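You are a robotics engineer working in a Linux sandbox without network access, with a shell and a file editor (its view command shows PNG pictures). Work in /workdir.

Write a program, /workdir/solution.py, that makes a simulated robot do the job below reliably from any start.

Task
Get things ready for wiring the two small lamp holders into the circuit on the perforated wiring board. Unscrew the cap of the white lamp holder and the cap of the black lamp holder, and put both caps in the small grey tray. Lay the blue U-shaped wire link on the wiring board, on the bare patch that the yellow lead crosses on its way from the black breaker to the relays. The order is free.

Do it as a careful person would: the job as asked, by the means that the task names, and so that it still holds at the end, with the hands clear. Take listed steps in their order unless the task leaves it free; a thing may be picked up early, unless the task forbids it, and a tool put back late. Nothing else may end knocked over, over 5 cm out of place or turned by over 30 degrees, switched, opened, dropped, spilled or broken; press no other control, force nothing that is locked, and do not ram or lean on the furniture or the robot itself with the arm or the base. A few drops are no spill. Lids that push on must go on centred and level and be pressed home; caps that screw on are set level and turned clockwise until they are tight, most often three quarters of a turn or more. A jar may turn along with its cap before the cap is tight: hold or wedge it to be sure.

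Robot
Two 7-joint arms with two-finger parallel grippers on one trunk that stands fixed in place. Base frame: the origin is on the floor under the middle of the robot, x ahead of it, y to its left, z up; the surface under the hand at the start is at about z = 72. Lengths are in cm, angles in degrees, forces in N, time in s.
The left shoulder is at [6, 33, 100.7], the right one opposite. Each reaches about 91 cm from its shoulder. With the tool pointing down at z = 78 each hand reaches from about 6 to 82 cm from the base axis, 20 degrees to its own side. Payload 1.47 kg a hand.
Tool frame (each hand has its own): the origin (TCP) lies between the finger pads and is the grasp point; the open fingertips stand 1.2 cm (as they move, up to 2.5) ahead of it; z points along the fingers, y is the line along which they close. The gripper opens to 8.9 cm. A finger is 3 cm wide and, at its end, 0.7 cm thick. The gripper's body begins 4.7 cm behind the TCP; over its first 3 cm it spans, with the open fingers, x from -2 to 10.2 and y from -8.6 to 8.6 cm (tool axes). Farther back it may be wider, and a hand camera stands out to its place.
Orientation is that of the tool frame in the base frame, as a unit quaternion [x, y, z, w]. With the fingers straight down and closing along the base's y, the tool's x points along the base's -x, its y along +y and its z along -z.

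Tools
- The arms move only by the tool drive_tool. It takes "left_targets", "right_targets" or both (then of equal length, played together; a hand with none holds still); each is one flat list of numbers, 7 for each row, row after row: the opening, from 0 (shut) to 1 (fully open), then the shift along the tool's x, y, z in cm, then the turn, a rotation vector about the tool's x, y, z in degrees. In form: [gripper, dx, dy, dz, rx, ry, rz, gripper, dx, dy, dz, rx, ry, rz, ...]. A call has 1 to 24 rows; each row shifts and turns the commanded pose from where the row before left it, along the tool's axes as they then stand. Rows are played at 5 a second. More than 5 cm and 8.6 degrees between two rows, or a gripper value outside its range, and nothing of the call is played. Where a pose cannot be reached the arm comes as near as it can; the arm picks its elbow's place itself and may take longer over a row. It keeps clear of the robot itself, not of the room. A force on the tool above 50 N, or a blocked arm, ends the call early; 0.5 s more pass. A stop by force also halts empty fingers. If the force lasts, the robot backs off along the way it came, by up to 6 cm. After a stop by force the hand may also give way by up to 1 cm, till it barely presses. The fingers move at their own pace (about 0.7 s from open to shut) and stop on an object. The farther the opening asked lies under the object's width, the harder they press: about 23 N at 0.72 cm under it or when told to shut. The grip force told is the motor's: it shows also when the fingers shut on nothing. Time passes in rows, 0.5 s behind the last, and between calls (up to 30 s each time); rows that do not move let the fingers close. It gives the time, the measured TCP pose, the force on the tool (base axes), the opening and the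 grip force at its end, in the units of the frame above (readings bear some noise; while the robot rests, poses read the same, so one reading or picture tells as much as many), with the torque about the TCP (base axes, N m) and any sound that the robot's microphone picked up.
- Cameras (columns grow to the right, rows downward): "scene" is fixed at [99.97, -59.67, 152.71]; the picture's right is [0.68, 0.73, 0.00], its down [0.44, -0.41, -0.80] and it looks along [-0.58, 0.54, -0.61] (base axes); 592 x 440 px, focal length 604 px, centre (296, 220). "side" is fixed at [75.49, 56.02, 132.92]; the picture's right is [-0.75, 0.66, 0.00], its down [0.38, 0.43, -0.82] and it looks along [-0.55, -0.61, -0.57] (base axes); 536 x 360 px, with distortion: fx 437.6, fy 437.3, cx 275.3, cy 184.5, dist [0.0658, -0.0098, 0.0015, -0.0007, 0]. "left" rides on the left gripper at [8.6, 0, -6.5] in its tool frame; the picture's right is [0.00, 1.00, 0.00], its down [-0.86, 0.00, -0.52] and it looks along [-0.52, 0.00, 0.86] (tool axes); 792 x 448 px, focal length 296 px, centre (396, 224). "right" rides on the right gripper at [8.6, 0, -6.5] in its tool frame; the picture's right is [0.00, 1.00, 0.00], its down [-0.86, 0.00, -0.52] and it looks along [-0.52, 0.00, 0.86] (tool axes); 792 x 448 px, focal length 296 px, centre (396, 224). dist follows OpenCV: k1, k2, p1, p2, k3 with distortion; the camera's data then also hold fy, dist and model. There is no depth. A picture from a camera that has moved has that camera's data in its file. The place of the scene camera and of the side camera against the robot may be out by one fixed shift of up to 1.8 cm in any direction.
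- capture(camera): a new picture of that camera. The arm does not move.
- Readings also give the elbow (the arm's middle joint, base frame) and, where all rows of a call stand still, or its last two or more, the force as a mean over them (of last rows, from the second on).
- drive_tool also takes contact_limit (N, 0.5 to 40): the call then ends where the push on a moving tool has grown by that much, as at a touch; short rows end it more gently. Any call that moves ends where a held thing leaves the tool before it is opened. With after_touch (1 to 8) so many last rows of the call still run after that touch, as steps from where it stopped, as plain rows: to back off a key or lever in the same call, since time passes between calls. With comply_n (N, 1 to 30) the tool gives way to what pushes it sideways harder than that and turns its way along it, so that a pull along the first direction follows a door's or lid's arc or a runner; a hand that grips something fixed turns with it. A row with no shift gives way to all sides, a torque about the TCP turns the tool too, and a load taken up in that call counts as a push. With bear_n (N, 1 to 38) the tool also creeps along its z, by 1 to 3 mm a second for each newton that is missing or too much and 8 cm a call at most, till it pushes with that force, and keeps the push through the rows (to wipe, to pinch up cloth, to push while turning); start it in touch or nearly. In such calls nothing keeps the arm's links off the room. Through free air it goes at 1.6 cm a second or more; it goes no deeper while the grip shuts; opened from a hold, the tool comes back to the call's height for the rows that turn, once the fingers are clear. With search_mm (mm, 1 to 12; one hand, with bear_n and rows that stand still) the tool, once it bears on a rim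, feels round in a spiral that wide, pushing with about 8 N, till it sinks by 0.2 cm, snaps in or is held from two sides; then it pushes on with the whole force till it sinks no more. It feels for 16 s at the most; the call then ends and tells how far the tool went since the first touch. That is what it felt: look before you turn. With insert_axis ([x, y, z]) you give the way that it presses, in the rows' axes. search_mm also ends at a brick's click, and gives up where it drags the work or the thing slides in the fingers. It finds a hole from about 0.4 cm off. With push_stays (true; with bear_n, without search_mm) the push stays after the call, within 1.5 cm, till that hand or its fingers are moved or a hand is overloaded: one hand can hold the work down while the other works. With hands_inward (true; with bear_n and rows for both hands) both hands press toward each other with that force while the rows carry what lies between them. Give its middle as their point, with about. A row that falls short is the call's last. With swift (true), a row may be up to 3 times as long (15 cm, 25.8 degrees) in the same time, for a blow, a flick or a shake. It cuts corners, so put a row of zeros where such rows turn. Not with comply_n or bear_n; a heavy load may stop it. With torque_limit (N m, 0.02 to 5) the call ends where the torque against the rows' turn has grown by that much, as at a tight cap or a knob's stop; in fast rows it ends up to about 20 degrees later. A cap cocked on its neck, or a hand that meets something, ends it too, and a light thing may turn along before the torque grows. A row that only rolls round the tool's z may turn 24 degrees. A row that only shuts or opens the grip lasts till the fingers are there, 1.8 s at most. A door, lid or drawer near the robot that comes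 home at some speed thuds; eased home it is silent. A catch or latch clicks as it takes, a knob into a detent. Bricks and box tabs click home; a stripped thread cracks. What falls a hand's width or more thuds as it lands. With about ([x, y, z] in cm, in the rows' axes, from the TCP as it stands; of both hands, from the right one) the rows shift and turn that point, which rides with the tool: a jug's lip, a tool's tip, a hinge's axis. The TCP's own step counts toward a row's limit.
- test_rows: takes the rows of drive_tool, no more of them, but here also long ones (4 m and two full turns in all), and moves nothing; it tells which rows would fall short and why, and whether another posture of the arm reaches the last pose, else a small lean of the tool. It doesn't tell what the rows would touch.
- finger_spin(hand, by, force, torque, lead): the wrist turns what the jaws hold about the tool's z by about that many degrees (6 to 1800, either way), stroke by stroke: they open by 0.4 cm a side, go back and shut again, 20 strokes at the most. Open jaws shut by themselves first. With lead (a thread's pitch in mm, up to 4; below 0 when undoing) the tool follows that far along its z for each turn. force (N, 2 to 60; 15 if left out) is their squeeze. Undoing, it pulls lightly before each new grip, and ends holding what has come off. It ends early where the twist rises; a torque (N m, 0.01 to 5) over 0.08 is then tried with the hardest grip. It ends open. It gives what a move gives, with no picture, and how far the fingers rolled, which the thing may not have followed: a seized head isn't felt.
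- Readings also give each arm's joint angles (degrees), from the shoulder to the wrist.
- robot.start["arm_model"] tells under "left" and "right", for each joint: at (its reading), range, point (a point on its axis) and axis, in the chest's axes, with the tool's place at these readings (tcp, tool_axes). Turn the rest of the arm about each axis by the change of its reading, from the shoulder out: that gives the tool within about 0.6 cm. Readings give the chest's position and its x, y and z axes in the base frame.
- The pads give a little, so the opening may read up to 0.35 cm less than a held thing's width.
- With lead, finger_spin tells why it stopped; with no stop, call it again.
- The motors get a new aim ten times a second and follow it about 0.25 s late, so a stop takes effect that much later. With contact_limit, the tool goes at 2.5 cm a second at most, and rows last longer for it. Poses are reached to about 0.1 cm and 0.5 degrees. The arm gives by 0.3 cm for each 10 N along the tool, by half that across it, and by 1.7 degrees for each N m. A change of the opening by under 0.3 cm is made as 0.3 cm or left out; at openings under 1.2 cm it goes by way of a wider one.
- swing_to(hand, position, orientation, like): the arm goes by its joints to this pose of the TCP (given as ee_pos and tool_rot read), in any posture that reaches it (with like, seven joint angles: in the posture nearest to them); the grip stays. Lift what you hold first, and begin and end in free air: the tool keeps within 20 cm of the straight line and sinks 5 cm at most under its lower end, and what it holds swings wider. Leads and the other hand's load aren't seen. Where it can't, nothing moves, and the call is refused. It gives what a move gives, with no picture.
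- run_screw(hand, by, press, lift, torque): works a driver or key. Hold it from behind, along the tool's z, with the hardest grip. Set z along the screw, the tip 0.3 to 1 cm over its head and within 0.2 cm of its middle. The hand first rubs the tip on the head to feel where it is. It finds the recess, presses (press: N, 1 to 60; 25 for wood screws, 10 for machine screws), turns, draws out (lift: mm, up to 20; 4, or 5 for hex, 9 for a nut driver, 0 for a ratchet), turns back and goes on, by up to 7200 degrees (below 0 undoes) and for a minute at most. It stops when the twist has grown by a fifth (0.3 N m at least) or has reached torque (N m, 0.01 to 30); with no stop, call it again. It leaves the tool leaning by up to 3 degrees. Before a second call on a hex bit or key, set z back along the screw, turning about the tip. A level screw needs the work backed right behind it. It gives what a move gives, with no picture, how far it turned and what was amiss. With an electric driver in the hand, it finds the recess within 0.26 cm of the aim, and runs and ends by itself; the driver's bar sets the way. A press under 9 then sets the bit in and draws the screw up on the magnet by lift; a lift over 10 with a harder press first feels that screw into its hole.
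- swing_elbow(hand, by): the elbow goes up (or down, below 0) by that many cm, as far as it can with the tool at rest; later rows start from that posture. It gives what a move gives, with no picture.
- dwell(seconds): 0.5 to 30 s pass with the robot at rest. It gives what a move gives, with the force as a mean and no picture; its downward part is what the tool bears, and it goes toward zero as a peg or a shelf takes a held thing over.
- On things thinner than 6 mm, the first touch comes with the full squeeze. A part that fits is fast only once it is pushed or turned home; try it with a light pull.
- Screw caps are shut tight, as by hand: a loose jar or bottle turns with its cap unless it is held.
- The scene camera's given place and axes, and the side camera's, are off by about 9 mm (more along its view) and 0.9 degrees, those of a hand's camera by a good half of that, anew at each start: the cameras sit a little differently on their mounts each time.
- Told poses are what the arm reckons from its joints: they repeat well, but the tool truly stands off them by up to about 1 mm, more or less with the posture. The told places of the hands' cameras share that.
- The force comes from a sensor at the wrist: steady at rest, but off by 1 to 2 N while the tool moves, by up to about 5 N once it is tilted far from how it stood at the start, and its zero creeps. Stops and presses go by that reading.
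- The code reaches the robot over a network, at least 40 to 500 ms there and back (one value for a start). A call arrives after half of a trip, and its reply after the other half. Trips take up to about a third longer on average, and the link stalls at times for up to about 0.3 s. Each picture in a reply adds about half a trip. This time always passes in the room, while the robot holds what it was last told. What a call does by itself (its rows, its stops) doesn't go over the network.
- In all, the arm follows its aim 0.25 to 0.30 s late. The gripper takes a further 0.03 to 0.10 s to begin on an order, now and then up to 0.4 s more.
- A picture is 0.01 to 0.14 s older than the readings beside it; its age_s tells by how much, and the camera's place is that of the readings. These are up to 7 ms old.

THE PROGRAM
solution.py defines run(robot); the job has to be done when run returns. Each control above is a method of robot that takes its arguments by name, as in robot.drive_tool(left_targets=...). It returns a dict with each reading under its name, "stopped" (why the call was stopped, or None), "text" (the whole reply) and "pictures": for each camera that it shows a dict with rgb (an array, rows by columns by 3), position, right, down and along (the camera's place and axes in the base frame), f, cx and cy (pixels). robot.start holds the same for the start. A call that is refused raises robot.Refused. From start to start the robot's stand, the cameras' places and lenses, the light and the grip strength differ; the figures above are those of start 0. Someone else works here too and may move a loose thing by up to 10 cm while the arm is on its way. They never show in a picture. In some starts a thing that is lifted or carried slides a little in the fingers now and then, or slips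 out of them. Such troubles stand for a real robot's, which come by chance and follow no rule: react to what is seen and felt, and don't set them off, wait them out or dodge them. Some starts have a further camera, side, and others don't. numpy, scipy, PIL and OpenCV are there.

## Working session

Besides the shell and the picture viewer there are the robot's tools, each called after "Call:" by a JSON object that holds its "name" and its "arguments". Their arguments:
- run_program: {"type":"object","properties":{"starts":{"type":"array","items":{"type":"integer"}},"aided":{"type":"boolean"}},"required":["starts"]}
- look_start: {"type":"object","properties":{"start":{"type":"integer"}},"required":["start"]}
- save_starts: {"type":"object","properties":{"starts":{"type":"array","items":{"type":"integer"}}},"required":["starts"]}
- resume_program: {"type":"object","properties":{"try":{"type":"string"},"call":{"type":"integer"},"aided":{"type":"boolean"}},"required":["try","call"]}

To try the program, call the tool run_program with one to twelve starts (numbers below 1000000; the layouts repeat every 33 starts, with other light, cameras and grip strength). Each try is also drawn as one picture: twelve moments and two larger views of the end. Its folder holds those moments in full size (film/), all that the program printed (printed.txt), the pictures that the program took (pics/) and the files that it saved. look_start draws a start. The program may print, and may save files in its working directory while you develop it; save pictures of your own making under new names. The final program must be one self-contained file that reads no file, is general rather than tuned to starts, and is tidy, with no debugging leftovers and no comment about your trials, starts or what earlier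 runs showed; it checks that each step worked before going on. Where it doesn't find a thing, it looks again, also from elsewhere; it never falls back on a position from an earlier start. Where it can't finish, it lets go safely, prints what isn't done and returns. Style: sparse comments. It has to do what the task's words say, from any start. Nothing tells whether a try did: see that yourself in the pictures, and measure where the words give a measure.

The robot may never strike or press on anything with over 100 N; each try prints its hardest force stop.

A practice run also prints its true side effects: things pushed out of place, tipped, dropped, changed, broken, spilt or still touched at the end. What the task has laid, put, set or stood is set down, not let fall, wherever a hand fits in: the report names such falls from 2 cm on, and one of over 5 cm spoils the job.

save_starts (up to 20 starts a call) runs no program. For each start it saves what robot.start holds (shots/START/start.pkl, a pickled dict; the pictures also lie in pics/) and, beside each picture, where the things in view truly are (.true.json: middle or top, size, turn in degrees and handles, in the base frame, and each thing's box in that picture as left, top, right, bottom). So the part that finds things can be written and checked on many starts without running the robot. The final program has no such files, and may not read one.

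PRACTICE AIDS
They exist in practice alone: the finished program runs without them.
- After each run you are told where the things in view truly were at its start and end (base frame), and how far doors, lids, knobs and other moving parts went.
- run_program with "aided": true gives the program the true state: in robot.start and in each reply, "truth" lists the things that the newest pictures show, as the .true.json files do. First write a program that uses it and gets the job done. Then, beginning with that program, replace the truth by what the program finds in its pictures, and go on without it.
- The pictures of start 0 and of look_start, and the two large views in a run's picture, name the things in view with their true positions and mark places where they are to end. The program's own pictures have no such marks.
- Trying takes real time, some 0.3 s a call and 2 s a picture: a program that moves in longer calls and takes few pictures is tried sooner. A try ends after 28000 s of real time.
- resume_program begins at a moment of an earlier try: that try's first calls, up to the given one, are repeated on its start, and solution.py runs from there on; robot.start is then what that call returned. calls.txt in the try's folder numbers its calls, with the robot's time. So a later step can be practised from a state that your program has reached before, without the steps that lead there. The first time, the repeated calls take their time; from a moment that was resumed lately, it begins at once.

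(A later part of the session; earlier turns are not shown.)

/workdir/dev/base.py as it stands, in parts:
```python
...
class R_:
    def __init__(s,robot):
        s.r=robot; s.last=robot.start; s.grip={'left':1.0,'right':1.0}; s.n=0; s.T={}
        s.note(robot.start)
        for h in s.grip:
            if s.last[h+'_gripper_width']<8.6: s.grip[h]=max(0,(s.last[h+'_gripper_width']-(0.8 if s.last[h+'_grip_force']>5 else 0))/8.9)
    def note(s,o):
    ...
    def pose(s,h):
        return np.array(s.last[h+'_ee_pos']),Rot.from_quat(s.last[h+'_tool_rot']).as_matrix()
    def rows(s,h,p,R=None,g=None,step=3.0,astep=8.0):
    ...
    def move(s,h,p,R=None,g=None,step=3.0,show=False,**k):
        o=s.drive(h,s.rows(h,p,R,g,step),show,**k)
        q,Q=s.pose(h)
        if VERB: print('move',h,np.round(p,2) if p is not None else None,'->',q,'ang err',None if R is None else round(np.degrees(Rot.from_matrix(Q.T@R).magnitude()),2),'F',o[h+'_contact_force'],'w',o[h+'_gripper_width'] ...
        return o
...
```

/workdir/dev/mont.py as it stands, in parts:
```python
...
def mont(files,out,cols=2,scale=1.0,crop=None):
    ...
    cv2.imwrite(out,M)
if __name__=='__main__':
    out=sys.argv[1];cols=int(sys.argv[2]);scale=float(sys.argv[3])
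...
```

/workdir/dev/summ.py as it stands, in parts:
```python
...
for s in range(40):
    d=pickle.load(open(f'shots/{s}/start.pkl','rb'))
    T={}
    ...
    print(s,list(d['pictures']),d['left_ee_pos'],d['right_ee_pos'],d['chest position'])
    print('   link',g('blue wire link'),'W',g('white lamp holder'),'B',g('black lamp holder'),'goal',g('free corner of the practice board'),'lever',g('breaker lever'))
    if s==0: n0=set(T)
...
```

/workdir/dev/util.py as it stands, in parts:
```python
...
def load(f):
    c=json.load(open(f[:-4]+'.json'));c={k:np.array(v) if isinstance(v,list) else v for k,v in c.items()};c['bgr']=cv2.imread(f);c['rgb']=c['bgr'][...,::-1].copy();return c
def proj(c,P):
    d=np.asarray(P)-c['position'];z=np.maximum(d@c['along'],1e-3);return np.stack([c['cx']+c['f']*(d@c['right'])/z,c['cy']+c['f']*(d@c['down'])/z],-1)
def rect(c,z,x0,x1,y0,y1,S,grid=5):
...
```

View /workdir/viz/a.png

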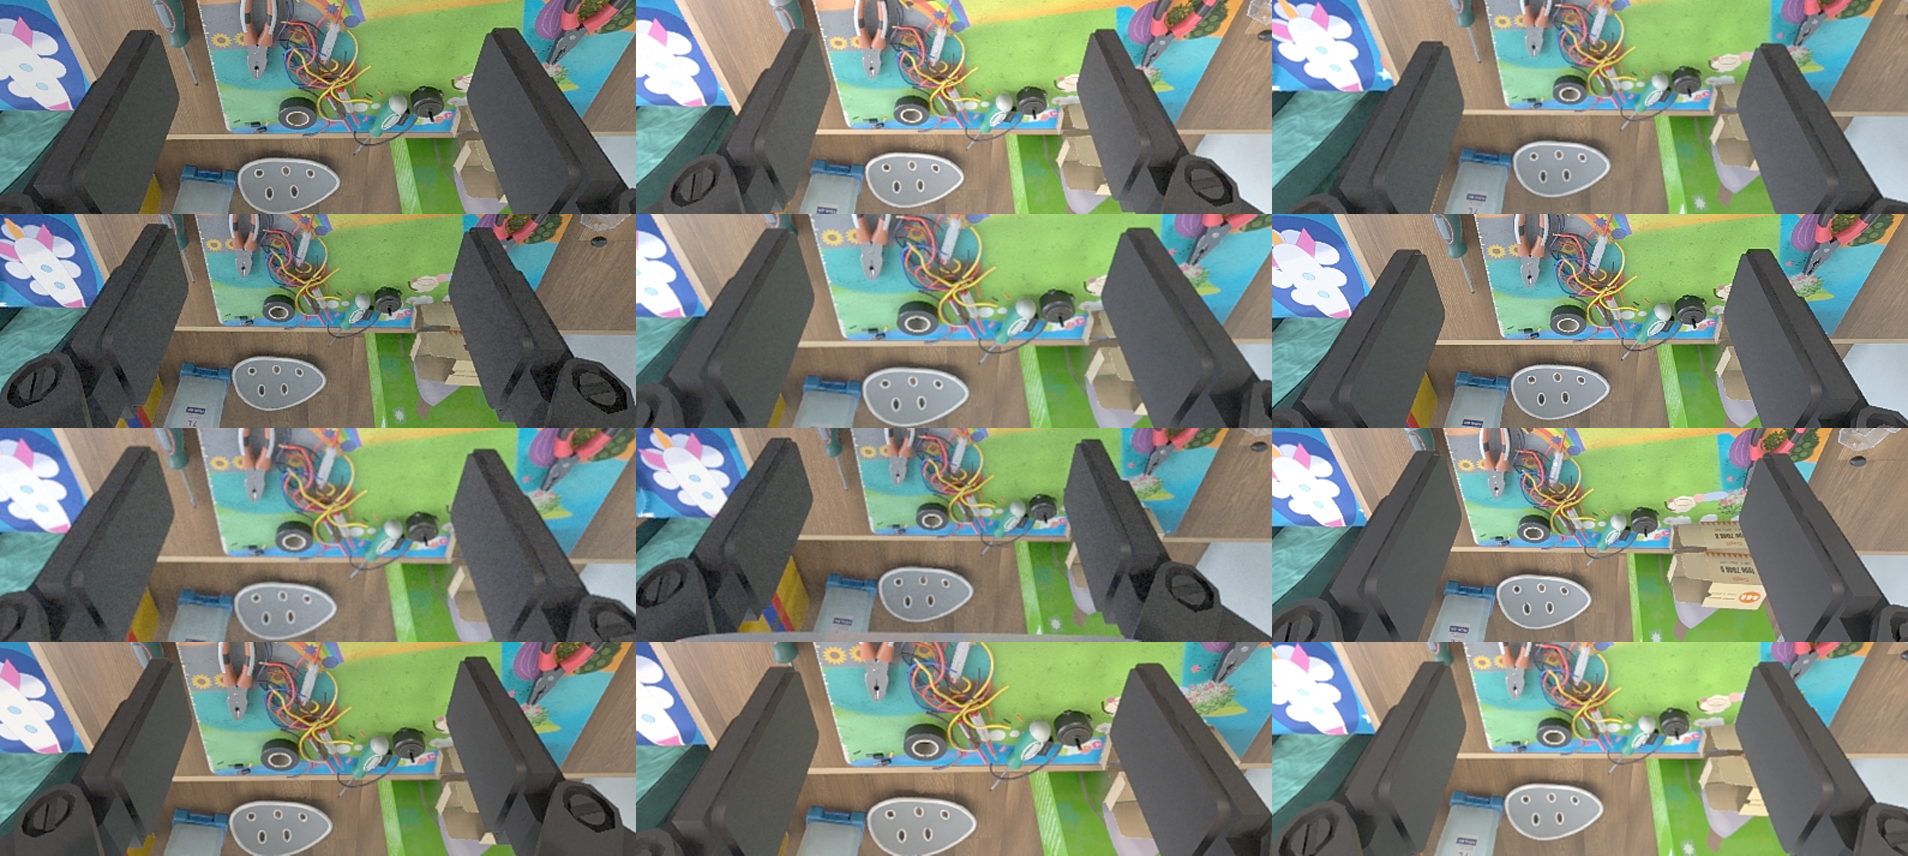

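View /workdir/viz/b.png

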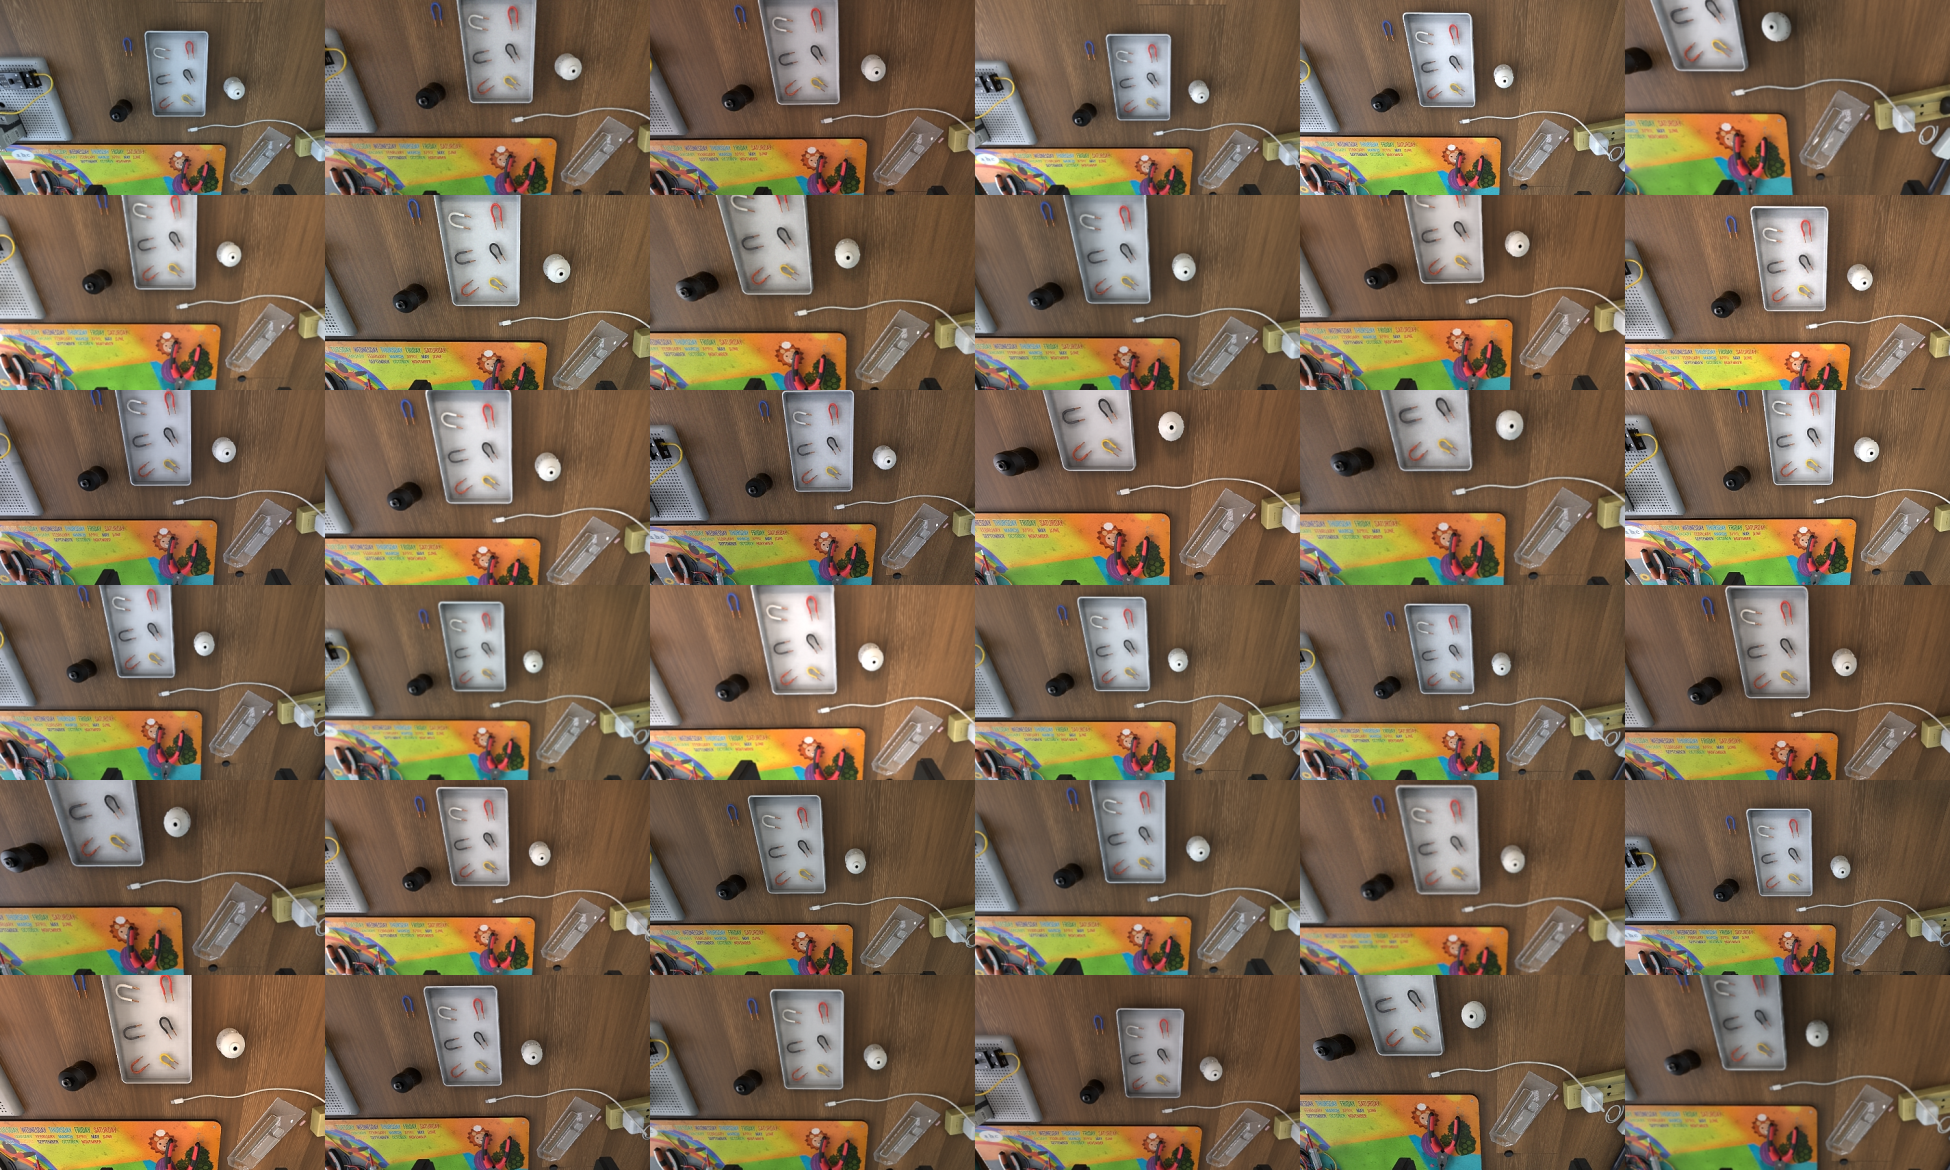

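```bash
cd /workdir; cat > dev/cal1.py <<'E'
exec(open('dev/util.py').read())
from scipy.spatial.transform import Rotation as Rot
from scipy.optimize import minimize
from scipy.ndimage import map_coordinates
def edges(w,tip,P=(1.55,1.55,0.65,0.0)):
    xf,xr,th,dy=P
    E=[]
    for s in (1,-1):
        y=w/2+dy
        seg=[((xf,y+0.15,tip),(xf,y+th-0.1,tip),(0,0,1),4),((1.1,y,tip),(-1.1,y,tip),(0,0,1),10),((-xr,y,tip-0.5),(-xr,y,tip-3),(-1,0,0),10),((xf,y+th,tip-0.3),(xf,y+th,tip-1.1),(0,1,0),6)]
        for a,b,n,k in seg:
            for t in np.linspace(0,1,k):
                p=np.array(a)*(1-t)+np.array(b)*t
                E.append([p*[1,s,1],(np.array(b)-a)*[1,s,1],np.array(n)*[1,s,1]])
    return np.array(E)
def toolcam(d,h):
    c=d['pictures'][h];R=Rot.from_quat(d[h+'_tool_rot']).as_matrix()
    return R.T@(c['position']-d[h+'_ee_pos']),R.T@np.column_stack([c['right'],c['down'],c['along']]),c
def px(c,P,pos,ax):
    q=(P-pos)@ax;return q[...,:2]/q[...,2:]*c['f']+[c['cx']-0.5,c['cy']-0.5]
def fit(d,h,P=(1.55,1.55,0.65,0.0),tip=1.2,rot=True):
    pos,ax,c=toolcam(d,h)
    E=edges(d[h+'_gripper_width'],tip,P)
    u=px(c,E[:,0],pos,ax);t=px(c,E[:,0]+0.01*E[:,1],pos,ax)-u;n=t[:,::-1]*[1,-1];n/=np.linalg.norm(n,axis=1)[:,None]
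    n*=np.sign(((px(c,E[:,0]+0.01*E[:,2],pos,ax)-u)*n).sum(1))[:,None]
    L=np.log(c['rgb'].max(2).astype(np.float32)+12)
    def sc(u,L,r):
        a=map_coordinates(L,np.moveaxis((u+r*n)[...,::-1],-1,0),order=1,mode='nearest');b=map_coordinates(L,np.moveaxis((u-r*n)[...,::-1],-1,0),order=1,mode='nearest')
        return np.tanh((a-b)/0.6).mean(-1)
    g=np.arange(-1.2,1.21,0.12);G=np.stack(np.meshgrid(g,g,g),-1).reshape(-1,1,3)
    s=sc(px(c,E[:,0],pos+G,ax),cv2.GaussianBlur(L,(0,0),2),3);v=np.r_[G[s.argmax(),0],0,0,0]
    L1=cv2.GaussianBlur(L,(0,0),1)
    cost=lambda v:-sc(px(c,E[:,0],pos+v[:3],Rot.from_rotvec(v[3:]*rot,degrees=True).as_matrix()@ax),L1,1.0)+0.002*(v[3:]**2).sum()/0.3**2
    o=minimize(cost,v,method='Nelder-Mead',options=dict(initial_simplex=np.vstack([v,v+np.diag([.06]*3+[.3]*3)]),xatol=0.003,fatol=1e-4,maxfev=1500))
    v=o.x.copy();v[3:]*=rot
    return v,-o.fun,px(c,E[:,0],pos+v[:3],Rot.from_rotvec(v[3:],degrees=True).as_matrix()@ax)
def err(s,d,h,v):
    c=d['pictures'][h];R=Rot.from_quat(d[h+'_tool_rot']).as_matrix()
    pos=c['position']+R@v[:3];ax=R@Rot.from_rotvec(v[3:],degrees=True).as_matrix()@R.T@np.column_stack([c['right'],c['down'],c['along']])
    out=[]
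    for t in json.load(open(f'shots/{s}/pics/000_{h}.true.json'))['things']:
        if 'box' in t and any(k in t['name'] for k in('wire link','button','current dial','plug','screw')):
            b=t['box']
            if b[0]<2 or b[1]<2 or b[2]>790: continue
            u=np.array([(b[0]+b[2])/2,(b[1]+b[3])/2]);ray=ax@np.r_[(u-[c['cx'],c['cy']])/c['f'],1]
            p=pos+ray*(t['centre'][2]-pos[2])/ray[2];out.append((p-t['centre'])[:2])
    return np.median(out,0) if out else None
if __name__=='__main__':
    ims=[];V=[];E0=[];E1=[]
    for s in range(40):
        d=pickle.load(open(f'shots/{s}/start.pkl','rb'))
        for h in('left','right'):
            v,sc,u=fit(d,h);V.append(np.r_[v,sc])
            e0,e1=err(s,d,h,np.zeros(6)),err(s,d,h,v)
            if e0 is not None: E0.append(e0);E1.append(e1)
            if s<3:
                im=cv2.resize((255*(d['pictures'][h]['rgb'][270:,180:610,::-1]/255.)**0.6).astype(np.uint8),None,fx=2,fy=2,interpolation=cv2.INTER_CUBIC)
                for p in u: cv2.circle(im,(int(round((p[0]-180)*2+.5)),int(round((p[1]-270)*2+.5))),1,(0,0,255),-1)
                ims.append(im)
    V=np.array(V);print(V.mean(0),V.std(0),np.sort(V[:,6])[:8]);print(np.mean(E0,0),np.std(E0,0),np.mean(E1,0),np.std(E1,0),len(E1))
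    mont(ims,'viz/a.png',2,1)
E
time python3 dev/cal1.py
```

```text
[-0.04 -0.01  0.1  -0.03 -0.06  0.04  0.62] [0.39 0.32 0.51 0.22 0.16 0.21 0.04] [0.49 0.5  0.51 0.54 0.55 0.57 0.57 0.57]
[0.02 0.01] [0.38 0.62] [0.04 0.09] [0.21 0.21] 71
real	0m6.694s
user	0m6.469s
sys	0m0.366s
```

View /workdir/viz/a.png

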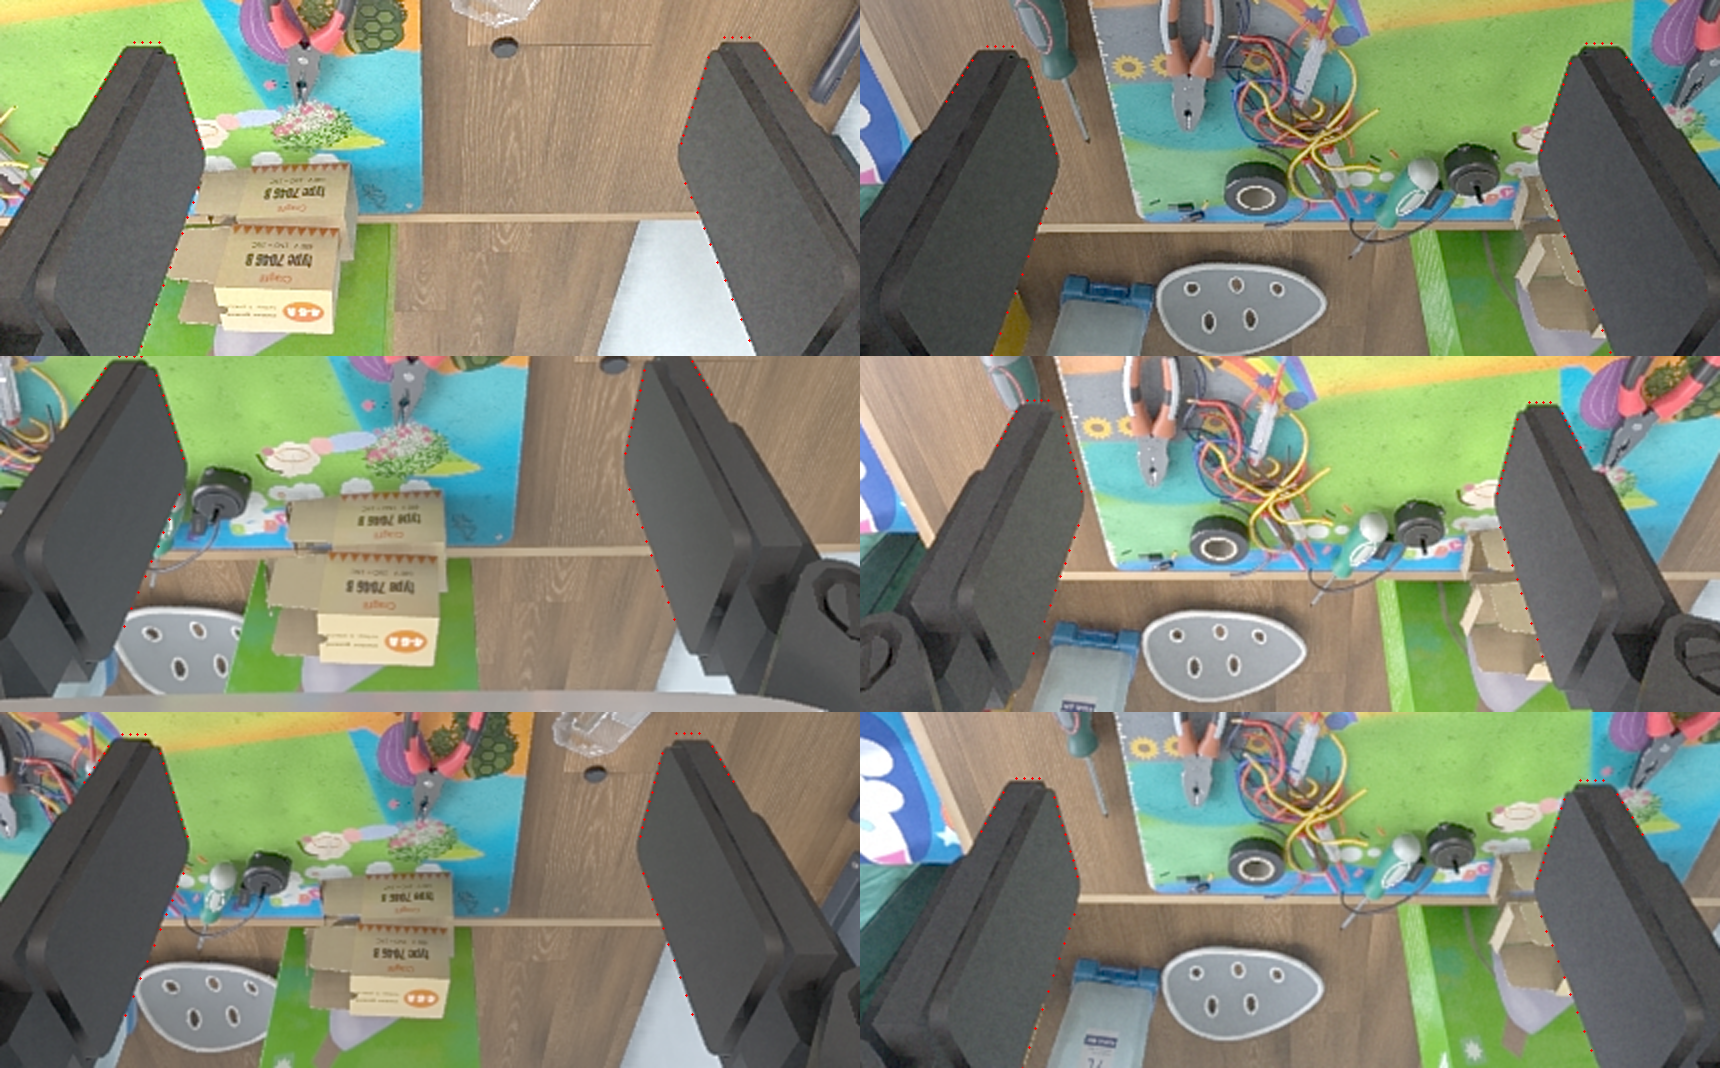

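```bash
cd /workdir; cat > dev/cal2.py <<'E'
import sys;sys.path.insert(0,'dev')
import cal1
from cal1 import *
def edges(w,tip,P):
    xf,xr,th,dy,xc,tb,dz=P
    E=[];tip=tip+dz
    for s in (1,-1):
        y=w/2+dy
        seg=[((xc,y+0.15,tip),(xc,y+th-0.15,tip),(0,0,1),6),((1.1,y,tip),(-1.0,y,tip),(0,0,1),10),((-xr,y,tip-0.5),(-xr,y,tip-3),(-1,0,0),10),((xf,y+th,tip-0.3),(xf,y+th,tip-1.1),(0,1,0),6),((xf,y+tb,tip-2.0),(xf,y+tb,tip-3.2),(0,1,0),6)]
        for a,b,n,k in seg:
            for t in np.linspace(0,1,k):
                p=np.array(a)*(1-t)+np.array(b)*t
                E.append([p*[1,s,1],(np.array(b)-a)*[1,s,1],np.array(n)*[1,s,1]])
    return np.array(E)
cal1.edges=edges
D=[pickle.load(open(f'shots/{s}/start.pkl','rb')) for s in range(40)]
def ev(P,n=40,show=False):
    V=[];E1=[]
    for s in range(n):
        for h in('left','right'):
            v,sc,u=fit(D[s],h,P);V.append(np.r_[v,sc]);e=err(s,D[s],h,v)
            if e is not None:E1.append(e)
    V=np.array(V)
    if show: print(np.round(P,3),'\n',V.mean(0),V.std(0),np.sort(V[:,6])[:5],np.mean(E1,0),np.std(E1,0))
    return V[:,6].mean()
P=np.array([1.55,1.52,0.65,0.0,1.47,1.2,0.0])
best=ev(P,10)
for st in (0.1,0.05,0.025):
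    for i in (5,4,1,2,0,3):
        for sg in (1,-1):
            while 1:
                Q=P.copy();Q[i]+=sg*st;v=ev(Q,10)
                if v>best+1e-3: best=v;P=Q
                else: break
    print(P,best)
ev(P,40,True)
E
time python3 dev/cal2.py
```

```text
[1.55 1.52 0.65 0.   1.37 1.1  0.  ] 0.5957827284725126
[1.55 1.52 0.65 0.   1.42 1.1  0.  ] 0.5992554895143546
[1.55 1.52 0.65 0.   1.42 1.1  0.  ] 0.5992554895143546
[1.55 1.52 0.65 0.   1.42 1.1  0.  ] 
 [-0.05 -0.01  0.07 -0.03 -0.07  0.04  0.59] [0.37 0.32 0.51 0.23 0.14 0.21 0.05] [0.37 0.43 0.46 0.47 0.49] [0.08 0.06] [0.19 0.23]
real	1m18.561s
user	1m14.807s
sys	0m3.638s
```

```bash
cd /workdir; ls; ls dev viz runs; cat dev/base.py; cat dev/kin.py; cat dev/util.py; cat dev/mont.py; cat dev/mk.sh
```

```text
dev
pics
runs
shots
solution.py
start0
viz
dev:
base.py
cal1.py
cal2.py
e1.py
e2.py
e3.py
e4.py
e5.py
kin.py
mk.sh
mont.py
summ.py
t1.py
t2.py
util.py

runs:
003_start0
004_start0
005_start0
006_start0
007_start1
007_start2
007_start3
007_start4
008_start5

viz:
a.png
b.png
import numpy as np, cv2
from scipy.spatial.transform import Rotation as Rot
VERB=False

def unit(v):
    v=np.asarray(v,float); return v/np.linalg.norm(v)
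def frame(heading,tilt):
    """heading: where the camera side / fingers point (deg); tilt: below horizontal"""
    h,t=np.radians([heading,tilt]); u=np.array([np.cos(h),np.sin(h),0]); up=np.array([0,0,1.])
    z=np.cos(t)*u-np.sin(t)*up; x=np.sin(t)*u+np.cos(t)*up
    return np.column_stack([x,np.cross(z,x),z])
class R_:
    def __init__(s,robot):
        s.r=robot; s.last=robot.start; s.grip={'left':1.0,'right':1.0}; s.n=0; s.T={}
        s.note(robot.start)
        for h in s.grip:
            if s.last[h+'_gripper_width']<8.6: s.grip[h]=max(0,(s.last[h+'_gripper_width']-(0.8 if s.last[h+'_grip_force']>5 else 0))/8.9)
    def note(s,o):
        if 'left_ee_pos' in o: s.last=o
        for t in o.get('truth',[]) or []: s.T[t['name']]=t
        return o
    def pose(s,h):
        return np.array(s.last[h+'_ee_pos']),Rot.from_quat(s.last[h+'_tool_rot']).as_matrix()
    def rows(s,h,p,R=None,g=None,step=3.0,astep=8.0):
        p0,R0=s.pose(h); R=R0 if R is None else R; p=p0 if p is None else np.array(p,float)
        g=s.grip[h] if g is None else g
        rv=Rot.from_matrix(R0.T@R).as_rotvec(degrees=True)
        n=max(1,int(np.ceil(max(np.linalg.norm(p-p0)/step,np.linalg.norm(rv)/astep))))
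        out=[];Rc=R0;dR=Rot.from_rotvec(rv/n,degrees=True).as_matrix()
        for i in range(n):
            out.append([g,*(Rc.T@(p-p0)/n),*(rv/n)]);Rc=Rc@dR
        return out
    def drive(s,h,rows,show=False,**k):
        for i in range(0,len(rows),24):
            o=s.note(s.r.drive_tool(**{h+'_targets':[float(v) for r in rows[i:i+24] for v in r]},**k))
            s.grip[h]=rows[-1][0]
            if show: print(o['text'])
            if o['stopped']: break
        return o
    def move(s,h,p,R=None,g=None,step=3.0,show=False,**k):
        o=s.drive(h,s.rows(h,p,R,g,step),show,**k)
        q,Q=s.pose(h)
        if VERB: print('move',h,np.round(p,2) if p is not None else None,'->',q,'ang err',None if R is None else round(np.degrees(Rot.from_matrix(Q.T@R).magnitude()),2),'F',o[h+'_contact_force'],'w',o[h+'_gripper_width'],o[h+'_joint angles'],list(o['pictures']))
        return o
    def test(s,h,p,R=None,g=None):
        rows=s.rows(h,p,R,g,step=4.9,astep=8.5)
        if len(rows)>24: rows=s.rows(h,p,R,g,step=20,astep=20)
        o=s.r.test_rows(**{h+'_targets':[float(v) for r in rows for v in r]})
        return o
    def swing(s,h,p,R,like=None):
        k={} if like is None else {'like':[float(v) for v in like]}
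        o=s.note(s.r.swing_to(hand=h,position=[float(v) for v in p],orientation=[float(v) for v in Rot.from_matrix(R).as_quat()],**k))
        print('swing',h,p,'->',o[h+'_ee_pos'],o[h+'_joint angles'],o['stopped'])
        return o
    def cap(s,c):
        o=s.note(s.r.capture(camera=c)); return o['pictures'][c]
class Arm:
    def __init__(s,start,h):
        m=start['arm_model'][h]; C=np.array(start['chest axes']).T; c=np.array(start['chest position'])
        s.at=np.array(m['at']); s.lo,s.hi=np.array(m['range']).T
        s.pt=np.array(m['point'])@C.T+c; s.ax=np.array([unit(a) for a in m['axis']])@C.T
        s.tcp=C@np.array(m['tcp'])+c; s.R=C@np.array(m['tool_axes']).T
    def fk(s,q):
        R=np.eye(3);t=np.zeros(3);P=[];A=[]
        Rs=Rot.from_rotvec(s.ax*np.radians(q-s.at)[:,None]).as_matrix()
        for i in range(7):
            P.append(R@s.pt[i]+t);A.append(R@s.ax[i])
            t=t+R@(s.pt[i]-Rs[i]@s.pt[i]);R=R@Rs[i]
        return R@s.tcp+t,R@s.R,np.array(P),np.array(A)
    def ik(s,p,R,q0,it=80):
        q=np.array(q0,float)
        for _ in range(it):
            t,Q,P,A=s.fk(q)
            e=np.r_[(p-t)/30,Rot.from_matrix(R@Q.T).as_rotvec()]
            if np.linalg.norm(e)<1e-3: return q
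            J=np.vstack([np.cross(A,t-P).T/30,A.T])
            d=J.T@np.linalg.solve(J@J.T+0.003*np.eye(6),e)
            q=np.clip(q+np.degrees(d*min(1,0.4/np.abs(d).max())),s.lo+2,s.hi-2)
        return None
import json,glob,sys,pickle,numpy as np,cv2
sys.path.insert(0,'/workdir/dev');from mont import mont
np.set_printoptions(precision=2,suppress=True,linewidth=160)
def load(f):
    c=json.load(open(f[:-4]+'.json'));c={k:np.array(v) if isinstance(v,list) else v for k,v in c.items()};c['bgr']=cv2.imread(f);c['rgb']=c['bgr'][...,::-1].copy();return c
def proj(c,P):
    d=np.asarray(P)-c['position'];z=np.maximum(d@c['along'],1e-3);return np.stack([c['cx']+c['f']*(d@c['right'])/z,c['cy']+c['f']*(d@c['down'])/z],-1)
def rect(c,z,x0,x1,y0,y1,S,grid=5):
    X,Y=np.meshgrid(np.arange(x0*S,x1*S)/S,np.arange(y0*S,y1*S)/S,indexing='ij')
    m=proj(c,np.stack([X,Y,X*0+z],-1)).astype(np.float32)-0.5
    im=cv2.remap(c['bgr'],m[...,0],m[...,1],cv2.INTER_CUBIC)
    if grid:
        for x in range(int(np.ceil(x0/grid))*grid,int(x1),grid):
            cv2.line(im,(0,int((x-x0)*S)),(im.shape[1],int((x-x0)*S)),(0,255,0),1);cv2.putText(im,str(x),(0,int((x-x0)*S)),0,0.45,(0,0,255))
        for y in range(int(np.ceil(y0/grid))*grid,int(y1),grid):
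            cv2.line(im,(int((y-y0)*S),0),(int((y-y0)*S),im.shape[0]),(0,255,0),1);cv2.putText(im,str(y),(int((y-y0)*S),12),0,0.45,(0,0,255))
    return im
def truth(s):
    T={}
    for f in glob.glob(f'/workdir/shots/{s}/pics/*.true.json'):
        for t in json.load(open(f))['things']: T[t['name']]=t
    return T
import cv2,numpy as np,sys
def mont(files,out,cols=2,scale=1.0,crop=None):
    ims=[]
    for f in files:
        im=cv2.imread(f) if isinstance(f,str) else f
        if crop: im=im[crop[1]:crop[3],crop[0]:crop[2]]
        im=cv2.resize(im,None,fx=scale,fy=scale,interpolation=cv2.INTER_CUBIC if scale>1 else cv2.INTER_AREA)
        ims.append(im)
    h=max(i.shape[0] for i in ims);w=max(i.shape[1] for i in ims)
    rows=(len(ims)+cols-1)//cols
    M=np.zeros((rows*h,cols*w,3),np.uint8)
    for k,i in enumerate(ims):
        r,c=divmod(k,cols);M[r*h:r*h+i.shape[0],c*w:c*w+i.shape[1]]=i
    cv2.imwrite(out,M)
if __name__=='__main__':
    out=sys.argv[1];cols=int(sys.argv[2]);scale=float(sys.argv[3])
    mont(sys.argv[4:],out,cols,scale)
#!/bin/bash
cd /workdir; cat "$@" > solution.py
```

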